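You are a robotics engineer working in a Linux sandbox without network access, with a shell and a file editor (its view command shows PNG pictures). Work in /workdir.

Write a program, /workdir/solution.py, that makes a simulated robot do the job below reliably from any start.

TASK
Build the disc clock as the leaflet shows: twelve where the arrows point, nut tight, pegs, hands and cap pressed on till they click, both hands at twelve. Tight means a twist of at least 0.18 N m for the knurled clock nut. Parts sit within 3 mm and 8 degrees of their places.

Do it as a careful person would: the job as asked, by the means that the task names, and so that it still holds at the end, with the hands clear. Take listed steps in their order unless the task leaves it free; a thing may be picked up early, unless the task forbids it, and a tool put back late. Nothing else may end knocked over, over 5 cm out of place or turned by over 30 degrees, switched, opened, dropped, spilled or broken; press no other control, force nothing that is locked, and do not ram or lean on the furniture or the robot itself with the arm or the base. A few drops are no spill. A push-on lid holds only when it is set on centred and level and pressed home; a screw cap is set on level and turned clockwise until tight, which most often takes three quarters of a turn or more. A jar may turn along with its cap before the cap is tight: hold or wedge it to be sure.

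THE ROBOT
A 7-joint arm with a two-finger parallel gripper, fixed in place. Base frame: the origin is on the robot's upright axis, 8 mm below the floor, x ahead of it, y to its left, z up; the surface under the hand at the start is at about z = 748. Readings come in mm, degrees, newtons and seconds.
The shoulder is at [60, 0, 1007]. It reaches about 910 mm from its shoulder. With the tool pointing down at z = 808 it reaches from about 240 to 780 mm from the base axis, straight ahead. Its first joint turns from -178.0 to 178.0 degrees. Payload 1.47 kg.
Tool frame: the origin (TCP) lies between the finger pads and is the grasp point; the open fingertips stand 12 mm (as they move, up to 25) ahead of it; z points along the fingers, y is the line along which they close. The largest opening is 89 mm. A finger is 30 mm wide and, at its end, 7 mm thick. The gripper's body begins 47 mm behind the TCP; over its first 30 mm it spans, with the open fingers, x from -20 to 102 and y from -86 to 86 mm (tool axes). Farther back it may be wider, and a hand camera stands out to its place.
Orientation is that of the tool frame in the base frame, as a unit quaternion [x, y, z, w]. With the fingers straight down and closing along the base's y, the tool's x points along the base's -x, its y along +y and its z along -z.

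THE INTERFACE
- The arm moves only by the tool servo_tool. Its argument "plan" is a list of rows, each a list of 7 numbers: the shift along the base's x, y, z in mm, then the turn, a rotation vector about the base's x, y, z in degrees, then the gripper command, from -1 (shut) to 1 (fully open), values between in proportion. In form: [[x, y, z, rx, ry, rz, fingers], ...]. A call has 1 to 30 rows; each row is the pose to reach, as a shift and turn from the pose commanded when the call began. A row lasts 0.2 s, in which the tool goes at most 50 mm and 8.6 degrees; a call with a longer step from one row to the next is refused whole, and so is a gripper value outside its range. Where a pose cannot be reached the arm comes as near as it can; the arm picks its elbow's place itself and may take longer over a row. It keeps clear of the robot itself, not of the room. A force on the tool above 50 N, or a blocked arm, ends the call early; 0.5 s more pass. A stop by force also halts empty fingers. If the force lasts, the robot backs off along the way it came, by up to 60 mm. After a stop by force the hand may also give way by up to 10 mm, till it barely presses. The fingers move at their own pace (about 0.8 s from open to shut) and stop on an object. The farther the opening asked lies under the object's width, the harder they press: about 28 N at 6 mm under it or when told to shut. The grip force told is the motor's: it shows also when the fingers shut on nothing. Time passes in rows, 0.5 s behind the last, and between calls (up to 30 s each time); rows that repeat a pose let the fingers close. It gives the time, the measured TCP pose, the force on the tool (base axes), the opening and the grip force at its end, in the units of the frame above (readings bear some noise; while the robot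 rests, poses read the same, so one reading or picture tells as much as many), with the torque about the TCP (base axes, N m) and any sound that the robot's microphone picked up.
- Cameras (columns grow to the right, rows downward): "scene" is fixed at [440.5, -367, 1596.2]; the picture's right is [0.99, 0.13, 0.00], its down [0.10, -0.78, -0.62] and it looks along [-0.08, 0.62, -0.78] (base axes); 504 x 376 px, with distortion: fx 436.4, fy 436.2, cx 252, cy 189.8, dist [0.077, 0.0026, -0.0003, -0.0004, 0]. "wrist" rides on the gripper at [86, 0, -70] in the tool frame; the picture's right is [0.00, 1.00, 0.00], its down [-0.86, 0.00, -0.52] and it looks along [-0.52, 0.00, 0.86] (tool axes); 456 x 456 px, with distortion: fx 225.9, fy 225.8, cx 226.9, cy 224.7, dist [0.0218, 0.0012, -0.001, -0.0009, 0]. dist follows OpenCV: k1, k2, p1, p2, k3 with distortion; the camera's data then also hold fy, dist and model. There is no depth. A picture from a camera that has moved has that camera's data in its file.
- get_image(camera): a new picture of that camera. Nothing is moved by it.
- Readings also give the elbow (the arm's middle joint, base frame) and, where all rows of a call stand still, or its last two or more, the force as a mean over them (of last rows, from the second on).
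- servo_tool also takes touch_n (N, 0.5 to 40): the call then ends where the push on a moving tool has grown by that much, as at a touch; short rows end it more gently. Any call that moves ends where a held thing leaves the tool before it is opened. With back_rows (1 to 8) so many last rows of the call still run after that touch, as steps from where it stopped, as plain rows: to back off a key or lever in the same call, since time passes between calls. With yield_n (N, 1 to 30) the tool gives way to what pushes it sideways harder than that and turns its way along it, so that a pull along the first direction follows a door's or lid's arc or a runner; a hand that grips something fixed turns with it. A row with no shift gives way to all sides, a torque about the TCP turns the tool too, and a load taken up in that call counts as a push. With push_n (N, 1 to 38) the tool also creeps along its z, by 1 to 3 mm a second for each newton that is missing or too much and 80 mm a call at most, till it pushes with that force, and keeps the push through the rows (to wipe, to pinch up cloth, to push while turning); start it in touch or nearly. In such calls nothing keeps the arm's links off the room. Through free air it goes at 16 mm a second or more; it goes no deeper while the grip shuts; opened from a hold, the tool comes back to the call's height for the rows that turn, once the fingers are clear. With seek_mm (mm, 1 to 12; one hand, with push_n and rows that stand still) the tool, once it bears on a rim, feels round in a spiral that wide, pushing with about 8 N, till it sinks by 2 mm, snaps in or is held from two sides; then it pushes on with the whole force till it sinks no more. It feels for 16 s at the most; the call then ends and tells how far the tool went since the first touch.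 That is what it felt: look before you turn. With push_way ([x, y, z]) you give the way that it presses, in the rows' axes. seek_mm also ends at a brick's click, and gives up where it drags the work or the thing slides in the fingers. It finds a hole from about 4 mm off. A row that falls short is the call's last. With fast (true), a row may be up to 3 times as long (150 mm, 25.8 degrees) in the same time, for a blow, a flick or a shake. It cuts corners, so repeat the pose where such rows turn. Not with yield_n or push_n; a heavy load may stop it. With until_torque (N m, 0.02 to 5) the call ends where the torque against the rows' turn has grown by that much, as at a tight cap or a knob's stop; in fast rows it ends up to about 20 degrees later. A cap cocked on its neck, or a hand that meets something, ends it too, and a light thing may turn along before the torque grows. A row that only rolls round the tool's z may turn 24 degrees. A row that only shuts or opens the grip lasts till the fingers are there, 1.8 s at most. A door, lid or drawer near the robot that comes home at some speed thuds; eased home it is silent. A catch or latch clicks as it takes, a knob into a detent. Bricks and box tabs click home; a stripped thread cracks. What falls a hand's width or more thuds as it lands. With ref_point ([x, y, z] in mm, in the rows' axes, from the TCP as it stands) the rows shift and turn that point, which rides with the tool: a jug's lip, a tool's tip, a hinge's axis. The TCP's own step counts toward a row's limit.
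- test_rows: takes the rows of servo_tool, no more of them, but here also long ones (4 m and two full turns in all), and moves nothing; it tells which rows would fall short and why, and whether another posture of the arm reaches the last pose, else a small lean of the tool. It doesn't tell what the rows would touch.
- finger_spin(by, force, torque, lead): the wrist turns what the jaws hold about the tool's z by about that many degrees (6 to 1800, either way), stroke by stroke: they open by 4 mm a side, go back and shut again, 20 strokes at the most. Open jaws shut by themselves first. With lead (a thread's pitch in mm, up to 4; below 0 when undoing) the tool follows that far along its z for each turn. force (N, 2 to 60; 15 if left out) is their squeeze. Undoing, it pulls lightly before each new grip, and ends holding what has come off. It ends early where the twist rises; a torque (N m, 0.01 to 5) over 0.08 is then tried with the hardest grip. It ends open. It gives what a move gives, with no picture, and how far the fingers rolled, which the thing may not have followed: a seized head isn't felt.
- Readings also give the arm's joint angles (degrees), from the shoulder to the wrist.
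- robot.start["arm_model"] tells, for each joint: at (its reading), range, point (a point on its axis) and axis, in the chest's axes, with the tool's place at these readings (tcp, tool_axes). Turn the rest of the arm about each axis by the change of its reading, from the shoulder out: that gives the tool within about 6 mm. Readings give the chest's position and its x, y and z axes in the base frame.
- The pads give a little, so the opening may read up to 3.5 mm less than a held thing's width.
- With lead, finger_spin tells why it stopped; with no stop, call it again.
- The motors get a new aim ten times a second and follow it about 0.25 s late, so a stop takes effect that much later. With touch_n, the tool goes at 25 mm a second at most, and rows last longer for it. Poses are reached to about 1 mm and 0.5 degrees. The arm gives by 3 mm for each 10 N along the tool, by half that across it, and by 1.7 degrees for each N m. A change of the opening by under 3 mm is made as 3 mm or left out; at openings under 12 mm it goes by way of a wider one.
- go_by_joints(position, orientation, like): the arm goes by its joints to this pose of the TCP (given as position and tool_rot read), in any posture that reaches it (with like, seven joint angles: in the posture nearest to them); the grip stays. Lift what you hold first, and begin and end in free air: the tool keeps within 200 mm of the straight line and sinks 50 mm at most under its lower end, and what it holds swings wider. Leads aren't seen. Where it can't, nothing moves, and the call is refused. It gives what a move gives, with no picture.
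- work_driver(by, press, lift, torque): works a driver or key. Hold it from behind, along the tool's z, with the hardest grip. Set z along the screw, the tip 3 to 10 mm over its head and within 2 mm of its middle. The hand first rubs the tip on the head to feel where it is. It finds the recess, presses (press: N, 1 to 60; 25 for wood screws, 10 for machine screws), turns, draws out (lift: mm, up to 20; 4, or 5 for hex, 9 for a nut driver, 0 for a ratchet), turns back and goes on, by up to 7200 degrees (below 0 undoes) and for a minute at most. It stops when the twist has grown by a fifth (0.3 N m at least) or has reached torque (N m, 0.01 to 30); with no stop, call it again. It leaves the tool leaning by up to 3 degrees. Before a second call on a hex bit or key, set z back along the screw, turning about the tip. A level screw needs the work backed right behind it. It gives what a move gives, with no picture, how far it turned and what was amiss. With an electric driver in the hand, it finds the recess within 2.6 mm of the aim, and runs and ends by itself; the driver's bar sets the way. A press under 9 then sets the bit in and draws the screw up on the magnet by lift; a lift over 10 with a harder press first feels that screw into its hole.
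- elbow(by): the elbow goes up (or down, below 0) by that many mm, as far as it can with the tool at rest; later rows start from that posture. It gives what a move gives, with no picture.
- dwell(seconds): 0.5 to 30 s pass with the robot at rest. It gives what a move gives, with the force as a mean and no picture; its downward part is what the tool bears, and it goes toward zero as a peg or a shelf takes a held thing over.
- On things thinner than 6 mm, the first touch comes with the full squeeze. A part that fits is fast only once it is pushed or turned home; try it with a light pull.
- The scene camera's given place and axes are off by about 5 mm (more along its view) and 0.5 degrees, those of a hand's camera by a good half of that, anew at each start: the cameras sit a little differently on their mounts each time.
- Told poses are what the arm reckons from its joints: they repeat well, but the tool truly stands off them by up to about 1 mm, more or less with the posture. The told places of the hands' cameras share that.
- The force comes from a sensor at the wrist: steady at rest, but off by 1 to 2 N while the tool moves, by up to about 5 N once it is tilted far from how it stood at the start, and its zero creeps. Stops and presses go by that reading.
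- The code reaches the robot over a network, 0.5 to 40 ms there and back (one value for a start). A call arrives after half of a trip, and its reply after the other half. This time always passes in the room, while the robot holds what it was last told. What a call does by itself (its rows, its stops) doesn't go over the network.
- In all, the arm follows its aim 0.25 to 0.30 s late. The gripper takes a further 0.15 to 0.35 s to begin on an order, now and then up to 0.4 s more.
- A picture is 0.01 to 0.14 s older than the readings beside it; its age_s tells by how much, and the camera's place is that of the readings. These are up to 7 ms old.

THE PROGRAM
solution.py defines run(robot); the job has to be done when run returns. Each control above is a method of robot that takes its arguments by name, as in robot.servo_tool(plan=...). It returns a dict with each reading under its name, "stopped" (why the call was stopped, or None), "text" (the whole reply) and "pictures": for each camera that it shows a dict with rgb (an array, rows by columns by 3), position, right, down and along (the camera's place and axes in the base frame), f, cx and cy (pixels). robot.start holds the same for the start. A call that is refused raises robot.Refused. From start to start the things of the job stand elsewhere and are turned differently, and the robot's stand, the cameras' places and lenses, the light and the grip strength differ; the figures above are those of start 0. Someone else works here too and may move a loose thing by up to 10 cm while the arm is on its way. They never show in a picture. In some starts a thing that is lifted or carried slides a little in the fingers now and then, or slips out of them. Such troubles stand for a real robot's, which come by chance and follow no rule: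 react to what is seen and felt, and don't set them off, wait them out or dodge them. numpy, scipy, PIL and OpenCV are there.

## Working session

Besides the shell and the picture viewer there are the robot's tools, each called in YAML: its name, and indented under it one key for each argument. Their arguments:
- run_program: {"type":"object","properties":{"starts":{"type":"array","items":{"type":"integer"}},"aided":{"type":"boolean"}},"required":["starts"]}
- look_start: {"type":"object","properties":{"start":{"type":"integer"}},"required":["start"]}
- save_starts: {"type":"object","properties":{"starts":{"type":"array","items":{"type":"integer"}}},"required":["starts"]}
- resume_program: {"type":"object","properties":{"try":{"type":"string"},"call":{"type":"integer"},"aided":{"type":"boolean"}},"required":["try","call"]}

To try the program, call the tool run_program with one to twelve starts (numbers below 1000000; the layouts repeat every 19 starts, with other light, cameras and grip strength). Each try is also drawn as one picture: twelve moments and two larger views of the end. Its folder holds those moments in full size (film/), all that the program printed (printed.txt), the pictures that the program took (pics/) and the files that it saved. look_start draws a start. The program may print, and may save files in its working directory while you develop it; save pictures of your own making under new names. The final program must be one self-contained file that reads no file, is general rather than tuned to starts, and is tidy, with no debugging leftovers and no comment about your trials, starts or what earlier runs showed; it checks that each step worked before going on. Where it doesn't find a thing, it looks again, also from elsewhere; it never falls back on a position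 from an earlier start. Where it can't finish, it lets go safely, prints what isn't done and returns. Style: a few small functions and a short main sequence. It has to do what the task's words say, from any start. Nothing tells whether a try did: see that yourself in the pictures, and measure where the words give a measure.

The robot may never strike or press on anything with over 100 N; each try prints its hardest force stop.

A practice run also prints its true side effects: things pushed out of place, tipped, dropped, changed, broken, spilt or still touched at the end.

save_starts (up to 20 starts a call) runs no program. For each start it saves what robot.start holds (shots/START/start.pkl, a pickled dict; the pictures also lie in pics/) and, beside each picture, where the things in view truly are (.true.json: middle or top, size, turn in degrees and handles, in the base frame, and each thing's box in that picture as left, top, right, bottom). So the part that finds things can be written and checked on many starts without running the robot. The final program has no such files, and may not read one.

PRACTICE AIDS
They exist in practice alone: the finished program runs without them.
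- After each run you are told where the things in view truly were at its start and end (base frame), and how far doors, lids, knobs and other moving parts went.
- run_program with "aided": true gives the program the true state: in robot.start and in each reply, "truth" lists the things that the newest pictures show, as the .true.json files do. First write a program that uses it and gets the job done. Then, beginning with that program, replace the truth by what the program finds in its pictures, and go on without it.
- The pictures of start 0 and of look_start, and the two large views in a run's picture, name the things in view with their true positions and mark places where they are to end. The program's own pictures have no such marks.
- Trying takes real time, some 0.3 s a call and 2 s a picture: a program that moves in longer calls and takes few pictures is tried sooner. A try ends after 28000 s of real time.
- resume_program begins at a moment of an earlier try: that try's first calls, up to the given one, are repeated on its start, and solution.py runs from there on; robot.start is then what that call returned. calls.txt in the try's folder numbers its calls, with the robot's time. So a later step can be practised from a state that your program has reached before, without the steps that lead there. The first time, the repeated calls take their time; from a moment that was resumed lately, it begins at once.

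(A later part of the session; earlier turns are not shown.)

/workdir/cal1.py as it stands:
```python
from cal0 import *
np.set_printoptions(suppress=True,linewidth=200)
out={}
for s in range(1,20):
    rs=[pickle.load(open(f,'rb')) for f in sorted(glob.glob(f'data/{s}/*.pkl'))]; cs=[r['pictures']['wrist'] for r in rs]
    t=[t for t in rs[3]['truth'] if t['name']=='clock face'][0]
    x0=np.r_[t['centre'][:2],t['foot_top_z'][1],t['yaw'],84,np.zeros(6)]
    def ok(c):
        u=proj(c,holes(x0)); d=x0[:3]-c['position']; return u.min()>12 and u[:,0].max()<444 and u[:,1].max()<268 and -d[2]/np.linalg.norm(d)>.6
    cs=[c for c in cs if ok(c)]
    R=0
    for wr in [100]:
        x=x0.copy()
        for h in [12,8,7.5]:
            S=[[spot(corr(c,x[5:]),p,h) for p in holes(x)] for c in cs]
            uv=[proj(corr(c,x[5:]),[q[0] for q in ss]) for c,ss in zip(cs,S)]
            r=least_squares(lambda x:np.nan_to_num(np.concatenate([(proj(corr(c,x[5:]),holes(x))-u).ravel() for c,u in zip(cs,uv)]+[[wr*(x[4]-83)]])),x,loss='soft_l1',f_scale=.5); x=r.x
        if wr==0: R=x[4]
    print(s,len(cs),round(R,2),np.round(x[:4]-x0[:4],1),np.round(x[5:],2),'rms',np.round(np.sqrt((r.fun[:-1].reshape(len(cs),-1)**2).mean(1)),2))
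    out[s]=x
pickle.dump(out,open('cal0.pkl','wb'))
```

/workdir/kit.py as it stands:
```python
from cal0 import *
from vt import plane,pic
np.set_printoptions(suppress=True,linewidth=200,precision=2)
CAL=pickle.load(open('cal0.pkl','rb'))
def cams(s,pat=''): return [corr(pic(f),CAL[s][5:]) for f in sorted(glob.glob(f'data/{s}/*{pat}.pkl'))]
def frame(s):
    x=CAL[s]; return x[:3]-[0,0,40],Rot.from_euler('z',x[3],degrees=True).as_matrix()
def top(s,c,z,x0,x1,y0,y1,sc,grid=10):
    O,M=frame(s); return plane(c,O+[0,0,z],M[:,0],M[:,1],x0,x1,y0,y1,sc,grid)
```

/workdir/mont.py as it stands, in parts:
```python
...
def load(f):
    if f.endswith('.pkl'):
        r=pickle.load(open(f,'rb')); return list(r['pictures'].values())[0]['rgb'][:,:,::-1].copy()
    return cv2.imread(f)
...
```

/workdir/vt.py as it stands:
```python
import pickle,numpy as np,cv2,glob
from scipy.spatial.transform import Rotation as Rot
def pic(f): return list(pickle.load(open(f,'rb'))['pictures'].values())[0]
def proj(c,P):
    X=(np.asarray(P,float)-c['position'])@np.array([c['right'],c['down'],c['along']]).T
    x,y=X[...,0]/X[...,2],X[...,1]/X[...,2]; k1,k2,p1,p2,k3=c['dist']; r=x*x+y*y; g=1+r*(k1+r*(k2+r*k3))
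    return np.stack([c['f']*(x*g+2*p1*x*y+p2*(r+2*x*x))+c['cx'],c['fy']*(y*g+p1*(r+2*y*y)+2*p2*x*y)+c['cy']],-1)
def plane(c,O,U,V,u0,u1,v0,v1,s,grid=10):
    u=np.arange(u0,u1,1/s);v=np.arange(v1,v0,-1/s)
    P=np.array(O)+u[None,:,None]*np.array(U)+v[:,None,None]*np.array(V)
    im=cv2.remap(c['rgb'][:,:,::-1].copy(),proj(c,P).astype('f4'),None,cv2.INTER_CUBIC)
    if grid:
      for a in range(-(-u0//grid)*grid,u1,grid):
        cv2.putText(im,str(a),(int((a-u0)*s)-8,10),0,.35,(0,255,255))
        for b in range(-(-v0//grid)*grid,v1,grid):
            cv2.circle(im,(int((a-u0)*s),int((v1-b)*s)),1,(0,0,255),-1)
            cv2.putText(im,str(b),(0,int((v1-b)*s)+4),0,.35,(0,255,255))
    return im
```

View /workdir/v/a.png

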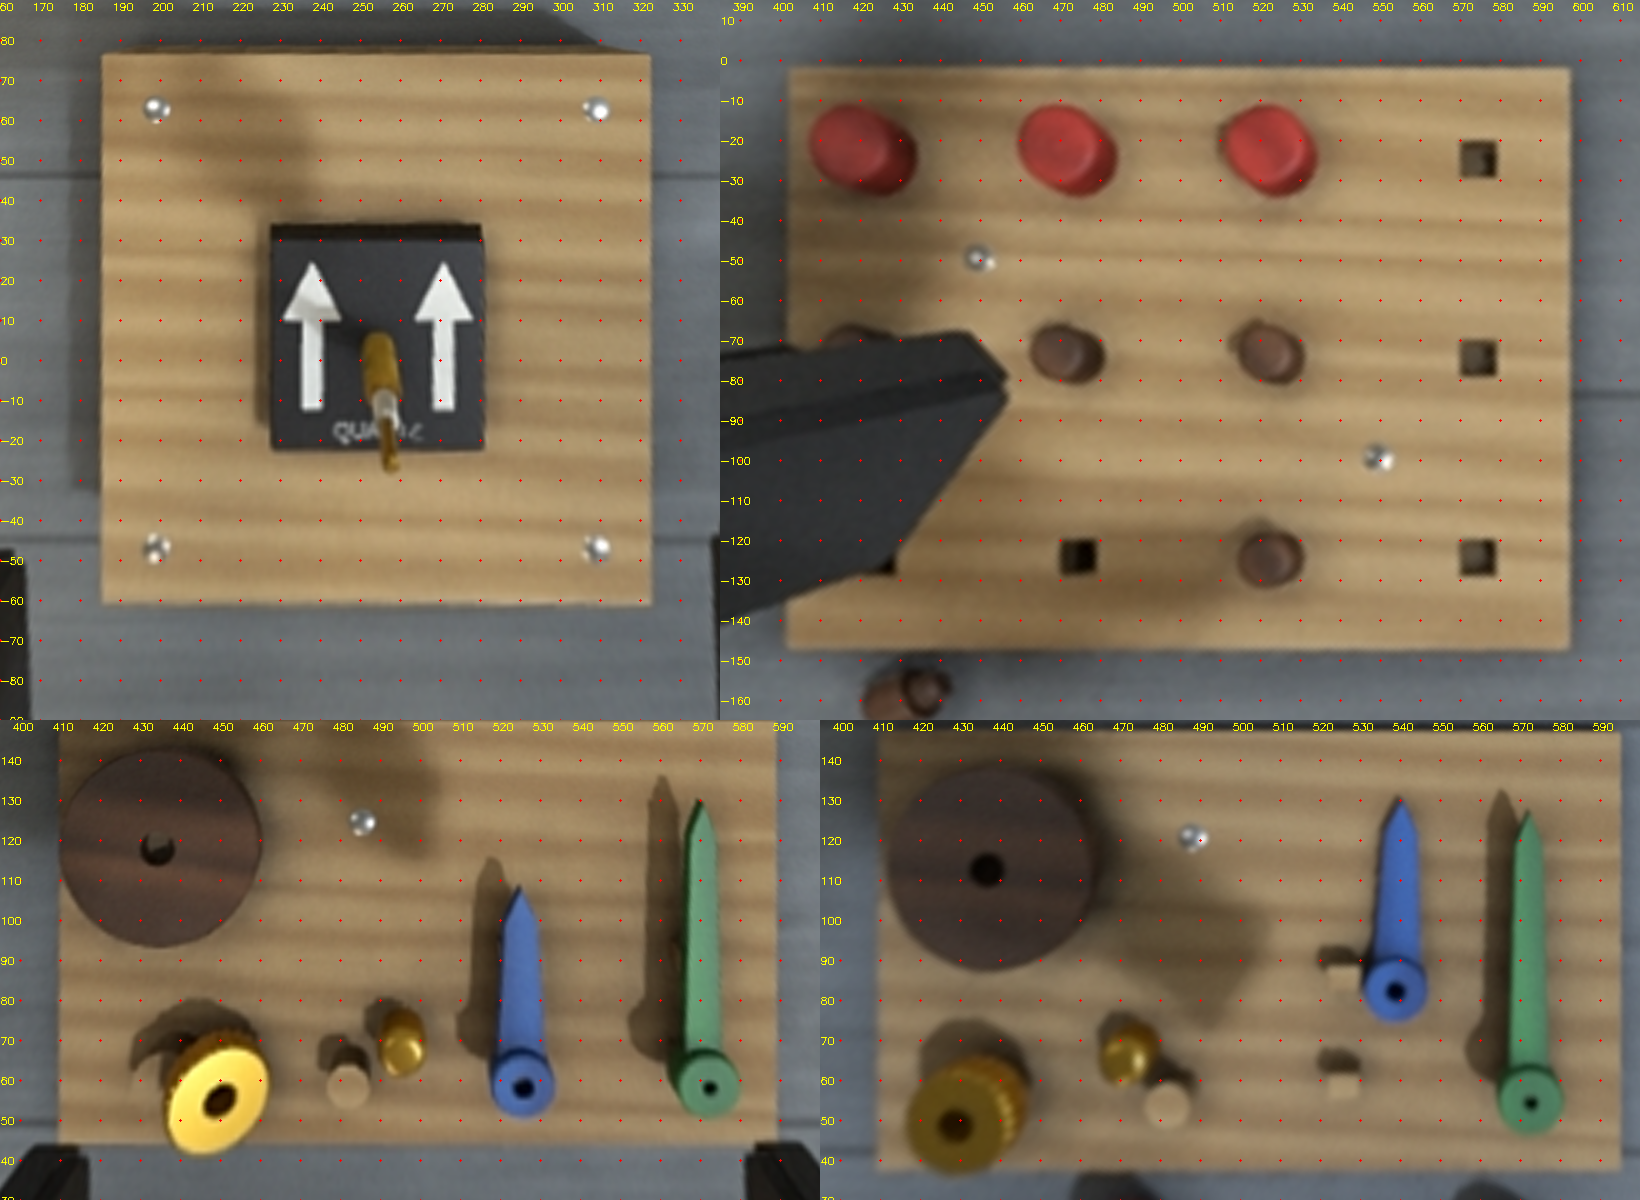

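```bash
cd /workdir; python3 - <<'E'
from kit import *
def side(s,c,x,y,h,z0,z1,sc,g=5):
    O,M=frame(s); p=O+M@[x,y,0]; d=p-c['position']; d[2]=0; d/=np.linalg.norm(d)
    return plane(c,p,np.cross(d,[0,0,1]),[0,0,1],-h,h,z0,z1,sc,g)
def zoom(c,p,h,n=260):
    d=p-c['position']; d/=np.linalg.norm(d); u=np.cross(d,[0,0,1]); u/=np.linalg.norm(u)
    return cv2.resize(plane(c,p,u,np.cross(u,d),-h,h,-h,h,n/2/h,0),(n,n))
s=1; j=cams(s,'jig')
a=[top(s,j[0],38,220,285,-30,35,8,5),top(s,j[1],38,220,285,-30,35,8,5),side(s,j[0],254.7,1.5,16,30,95,8),side(s,j[1],254.7,1.5,16,30,95,8)]
a=np.hstack(a); a=np.pad(a,((0,0),(0,1560-a.shape[1]),(0,0)))
rows=[a]
def L(s,p): O,M=frame(s); return O+M@p
for (s,p),(s2,p2) in [((3,[484,72,11]),(10,[472,66,11])),((13,[480,72,11]),(1,[495,69,11]))]:
    rows.append(np.hstack([zoom(c,L(s,p),16) for c in cams(s,'tray')]+[zoom(c,L(s2,p2),16) for c in cams(s2,'tray')]))
rows.append(np.hstack([zoom(c,L(15,[536,96,11]),35) for c in cams(15,'tray')]+[zoom(c,L(8,[535,80,11]),35) for c in cams(8,'tray')]))
cv2.imwrite('v/a.png',np.vstack(rows))
for s in range(1,20):
    T={}
    for f in glob.glob(f'data/{s}/*.pkl'):
        for t in pickle.load(open(f,'rb'))['truth']: T[t['name']]=t
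    O,M=frame(s)
    for k,t in T.items():
        if 'cap' in k or ('minute' in k and (s==1 or t['tilt'])) or not any(w in k for w in ['peg','hand','clock','disc']): print(s,k,(t['centre']-O)@M,t['size'],t['tilt'],np.array(t['foot_top_z'])-O[2])
E
```

```text
9 brass spindle cap [493.49  76.16  10.99] [13.0, 13.0, 10.0] 0 [ 5.99 15.99]
```

View /workdir/v/a.png

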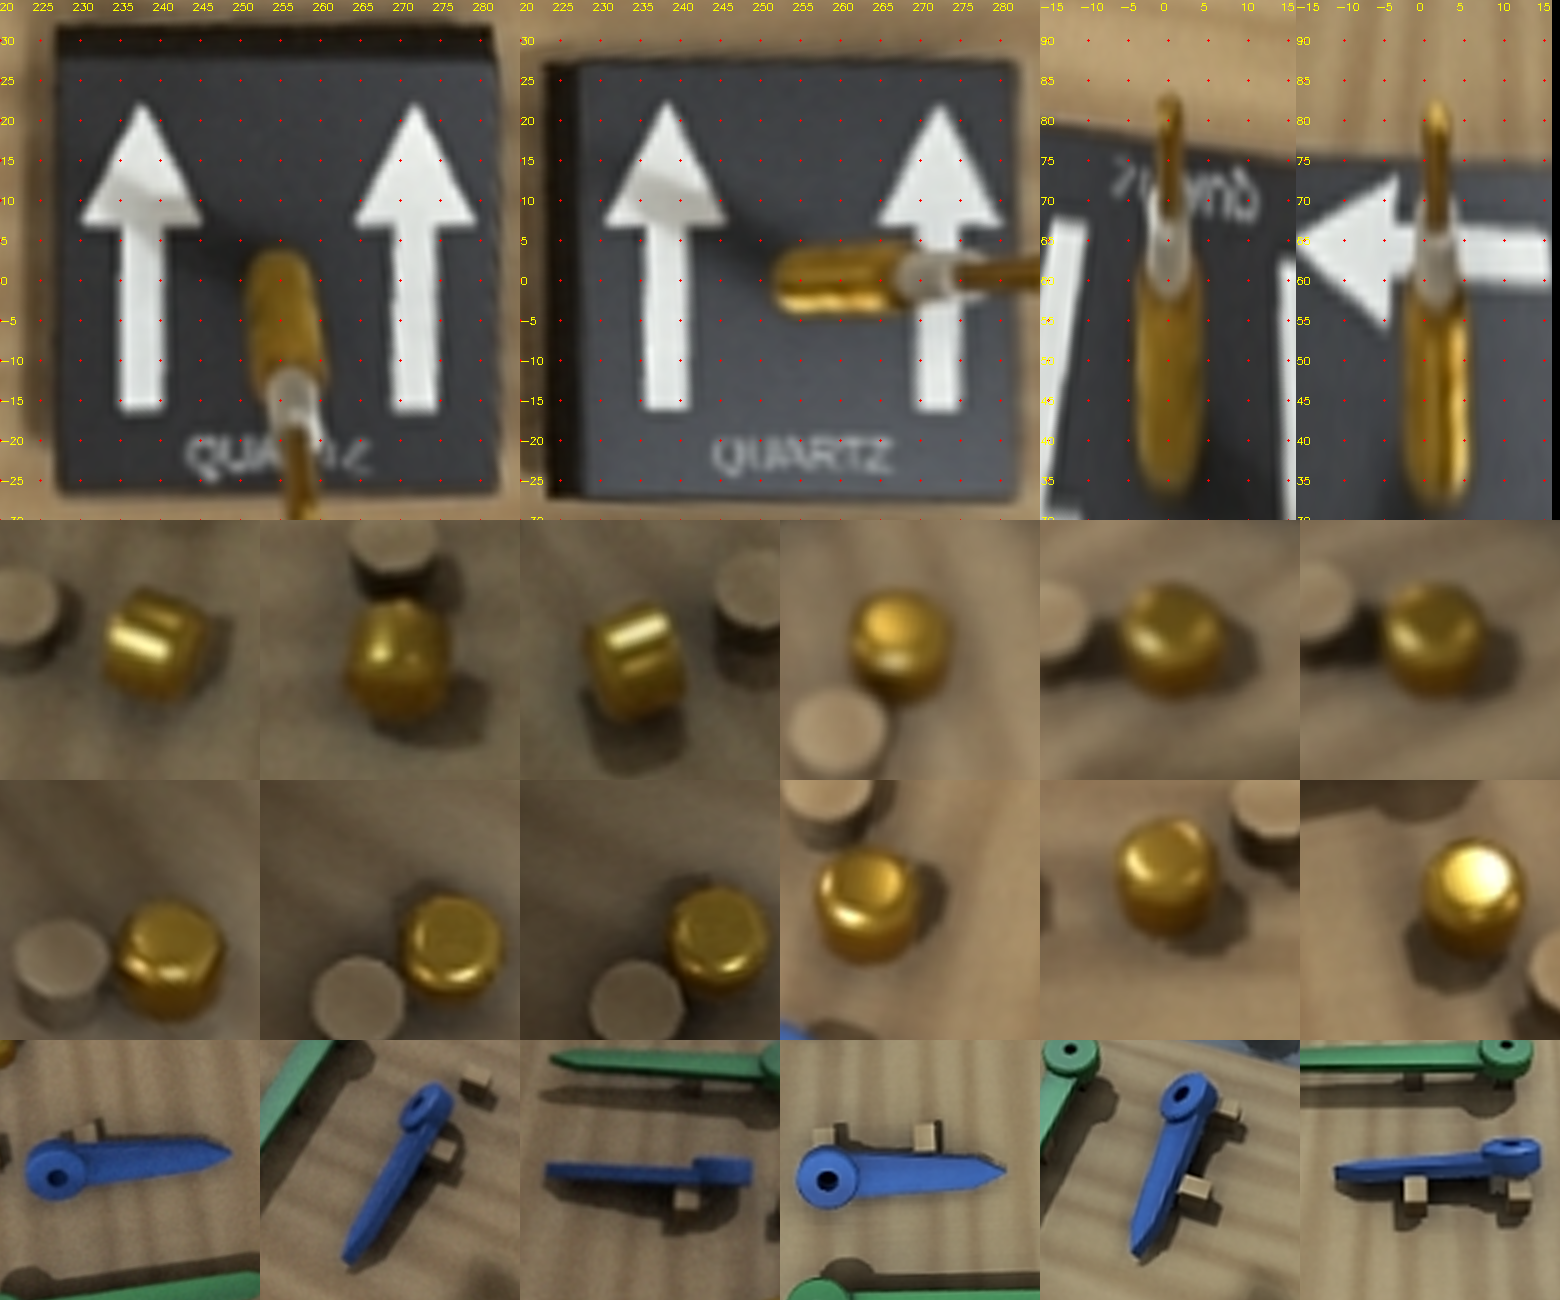

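```bash
cd /workdir
python3 - <<'E'
from kit import *
import itertools
def chroma(rgb):
    l=np.log(rgb.astype('f4')+4); return np.stack([l[...,0]-l[...,1],l[...,1]-l[...,2]],-1)
P=[]
for s in range(1,20):
    f=cams(s,'face'); w=[np.median(chroma(top(s,c,40,-60,60,-60,60,1,0)[:,:,::-1]).reshape(-1,2),0) for c in f]
    t=[np.median(chroma(top(s,c,0,110,170,-60,60,1,0)[:,:,::-1]).reshape(-1,2),0) for c in f[4:]]
    g=f[4]['rgb'].astype('f4'); n=np.median(np.abs(g-cv2.GaussianBlur(g,(0,0),1.5))[20:200,20:100])
    print(s,np.mean(w,0),np.std(w,0),np.median(t,0)-np.mean(w,0),'noise',round(float(n),2),[int(c['rgb'][450,228].mean()) for c in f[:5]],[int(c['rgb'].mean()) for c in f[:5]])
    if s in (1,2,3,5,7,12,13,15):
        im=np.full((380,380,3),255,np.uint8)
        for c in cams(s,'tray')[:2]+cams(s,'zone')[1:3]:
            p=top(s,c,12,390,610,-100,150,1.5,0); p=cv2.GaussianBlur(p,(0,0),1); k=p.max(2)>25
            u=(chroma(p[:,:,::-1])-np.mean(w,0))[k]; ij=np.clip((u*200+[130,130]).astype(int),0,379); im[379-ij[:,1],ij[:,0]]=p[k]
        for a in range(30,380,40): im[379-a-20,::4]=0; im[::4,a+20 if a<360 else a]=0
        cv2.circle(im,(130,379-130),3,(255,0,255)); P.append(im)
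cv2.imwrite('v/a.png',np.vstack([np.hstack(P[:4]),np.hstack(P[4:])]))
E
```

```text
1 [0.15 0.3 ] [0.   0.01] [-0.18 -0.3 ] noise 0.78 [191, 139, 124, 130, 183] [118, 108, 120, 114, 116]
2 [0.18 0.33] [0.   0.01] [-0.18 -0.31] noise 1.52 [103, 105, 91, 113, 117] [86, 78, 92, 99, 83]
3 [0.11 0.29] [0.   0.01] [-0.19 -0.32] noise 0.97 [150, 117, 102, 121, 157] [91, 87, 88, 98, 92]
4 [0.16 0.32] [0.03 0.01] [-0.17 -0.29] noise 1.62 [162, 136, 122, 104, 225] [117, 108, 114, 126, 139]
5 [0.1  0.23] [0.01 0.02] [-0.2  -0.32] noise 1.15 [157, 102, 106, 102, 141] [93, 85, 99, 90, 89]
6 [0.1  0.17] [0.   0.01] [-0.19 -0.3 ] noise 1.03 [167, 137, 110, 115, 180] [101, 102, 101, 104, 102]
7 [0.11 0.24] [0.01 0.02] [-0.2  -0.32] noise 0.89 [156, 108, 102, 110, 150] [90, 92, 92, 90, 87]
8 [0.09 0.21] [0.   0.01] [-0.19 -0.3 ] noise 0.87 [200, 121, 118, 121, 181] [115, 102, 112, 114, 119]
9 [0.1  0.21] [0.   0.01] [-0.19 -0.3 ] noise 0.79 [200, 160, 121, 149, 163] [111, 121, 110, 118, 107]
10 [0.13 0.25] [0.   0.01] [-0.2  -0.32] noise 0.72 [191, 131, 116, 140, 168] [108, 100, 106, 120, 105]
11 [0.12 0.24] [0.   0.01] [-0.18 -0.31] noise 1.7 [202, 140, 133, 137, 192] [133, 120, 128, 141, 132]
12 [0.16 0.27] [0.   0.01] [-0.18 -0.3 ] noise 1.29 [170, 117, 145, 109, 225] [106, 95, 110, 114, 125]
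13 [0.12 0.22] [0.   0.01] [-0.2  -0.32] noise 0.84 [120, 139, 104, 119, 136] [95, 108, 95, 101, 98]
14 [0.18 0.27] [0.   0.01] [-0.19 -0.3 ] noise 0.91 [173, 119, 107, 122, 152] [102, 103, 101, 103, 96]
15 [0.12 0.23] [0.   0.01] [-0.19 -0.32] noise 1.19 [170, 124, 112, 109, 142] [87, 88, 95, 96, 90]
16 [0.11 0.2 ] [0.   0.01] [-0.19 -0.29] noise 1.16 [156, 126, 136, 119, 180] [120, 109, 113, 117, 113]
17 [0.14 0.28] [0.   0.01] [-0.2  -0.31] noise 1.04 [195, 146, 137, 179, 210] [125, 124, 128, 139, 128]
18 [0.1  0.23] [0.01 0.02] [-0.2 -0.3] noise 0.9 [158, 125, 111, 151, 184] [102, 95, 96, 103, 99]
19 [0.15 0.28] [0.01 0.02] [-0.2  -0.31] noise 0.69 [159, 141, 125, 120, 178] [104, 109, 114, 106, 101]
```

View /workdir/v/a.png

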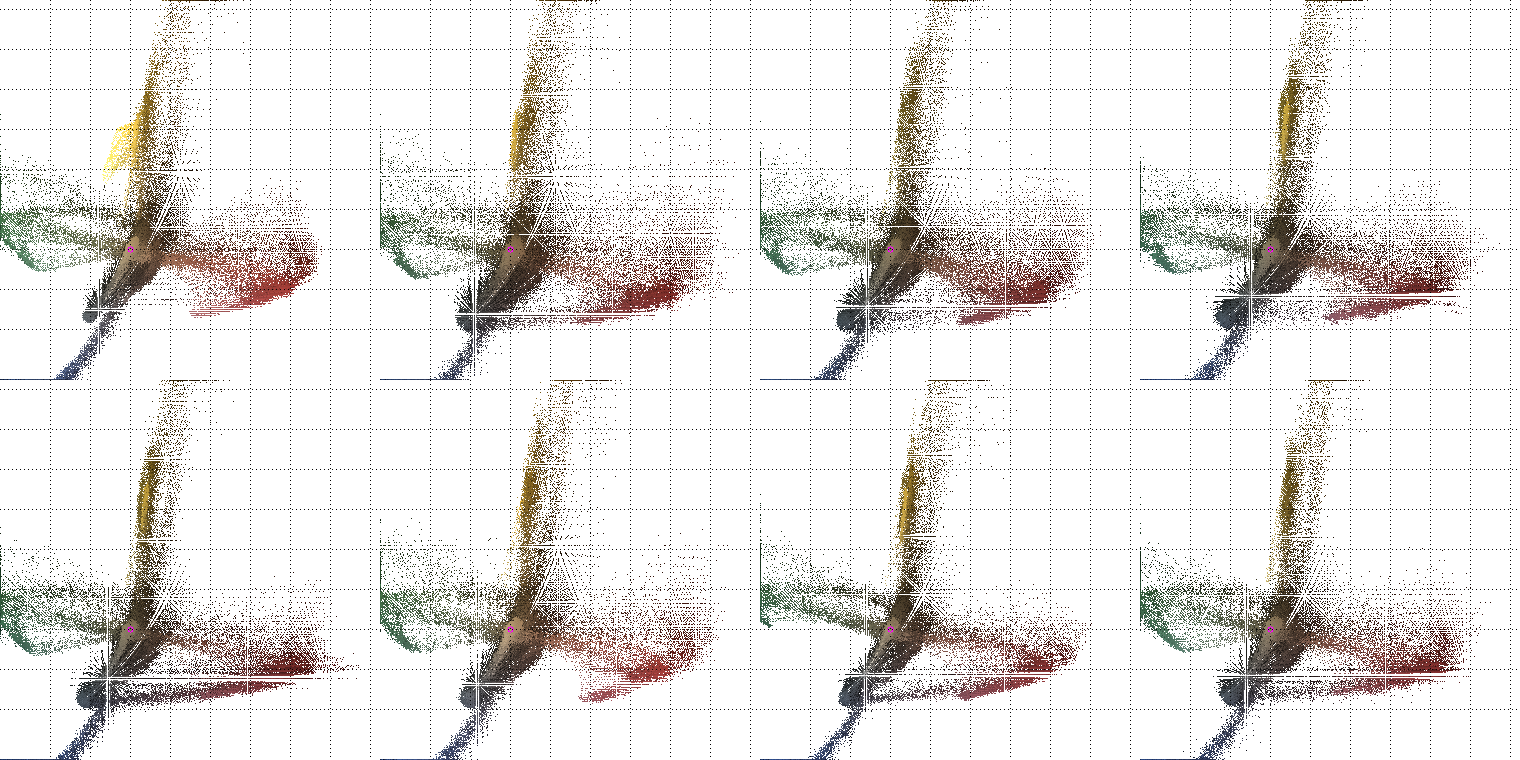

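```bash
cd /workdir; python3 - <<'E'
from kit import *
def chroma(rgb):
    l=np.log(rgb.astype('f4')+4); return np.stack([l[...,0]-l[...,1],l[...,1]-l[...,2]],-1)
rows=[]
for s in (2,4,6,11,15,18):
    f=cams(s,'face'); w=np.mean([np.median(chroma(top(s,c,40,-60,60,-60,60,1,0)[:,:,::-1]).reshape(-1,2),0) for c in f],0)
    fs=sorted(glob.glob(f'data/{s}/*peg.pkl')); O,M=frame(s); row=[]
    cs=cams(s,'peg')
    for c,uv in [(cs[0],(227,228)),(cs[2],(227,228)),(cs[3],(227,228))]+[(c,proj(c,O+M@p)) for c,p in [(cams(s,'zone')[3],[500,-95,18]),(cams(s,'tray')[1],[435,105,18])]]:
        x,y=map(int,uv); p=cv2.getRectSubPix(c['rgb'],(76,76),(x,y)); k=chroma(cv2.GaussianBlur(p.astype('f4'),(0,0),.8))-w
        r=k[...,0]-.6*k[...,1]; g=np.clip(60+r*900,0,255).astype('u1')
        row+=[p[:,:,::-1],np.dstack([g]*3)]
    rows.append(np.hstack(row))
cv2.imwrite('v/a.png',cv2.resize(np.vstack(rows),None,fx=2,fy=2,interpolation=cv2.INTER_NEAREST))
E
```

```text
(no output)
```

View /workdir/v/a.png

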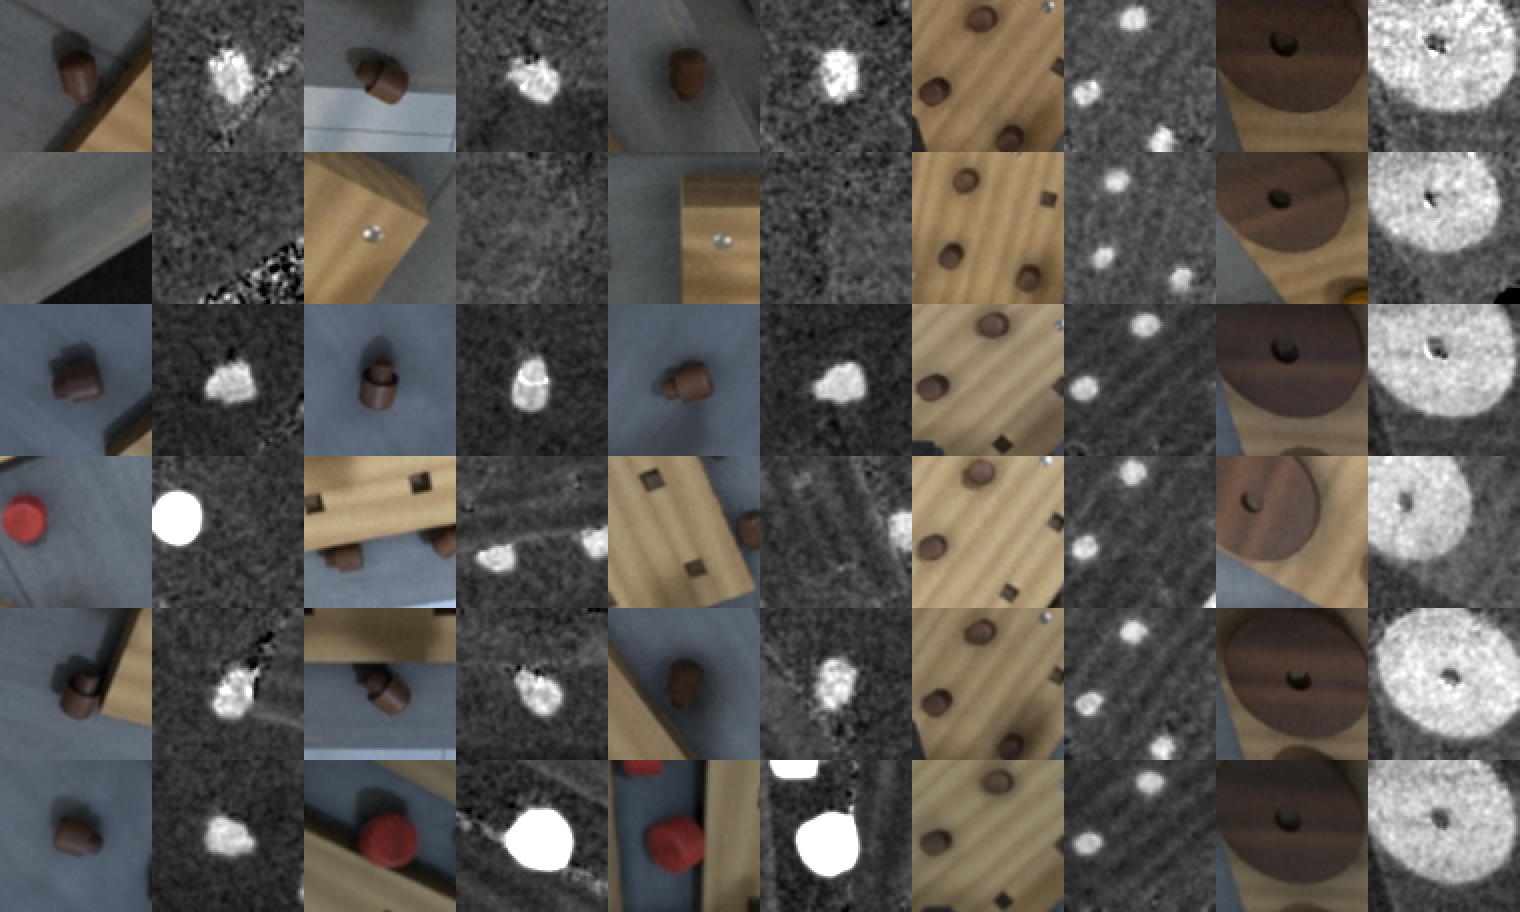

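```bash
cd /workdir
python3 - <<'E'
from kit import *
rows=[]
for s in (3,4,11,12,15,18):
    O,M=frame(s); u=np.arange(-400,1000,2.);v=np.arange(400,-400,-2.)
    P=O+u[None,:,None]*M[:,0]+v[:,None,None]*M[:,1]; best=np.zeros(P.shape[:2]); im=np.zeros(P.shape,'u1')
    for c in cams(s,'survey'):
        uv=proj(c,P); d=P-c['position']; q=-d[...,2]/np.linalg.norm(d,axis=-1)
        ok=(uv.min(-1)>0)&(uv[...,0]<455)&((uv[...,1]<270)|((abs(uv[...,0]-227)<70)&(uv[...,1]<410)))&(q>best)
        im[ok]=cv2.remap(c['rgb'],uv.astype('f4'),None,1)[ok][:,::-1]; best[ok]=q[ok]
    im[::50,::5]=(0,0,255); im[::5,::50]=(0,0,255); rows.append(im)
cv2.imwrite('v/a.png',np.vstack([np.hstack(rows[i:i+2]) for i in (0,2,4)]))
E
```

```text
(no output)
```

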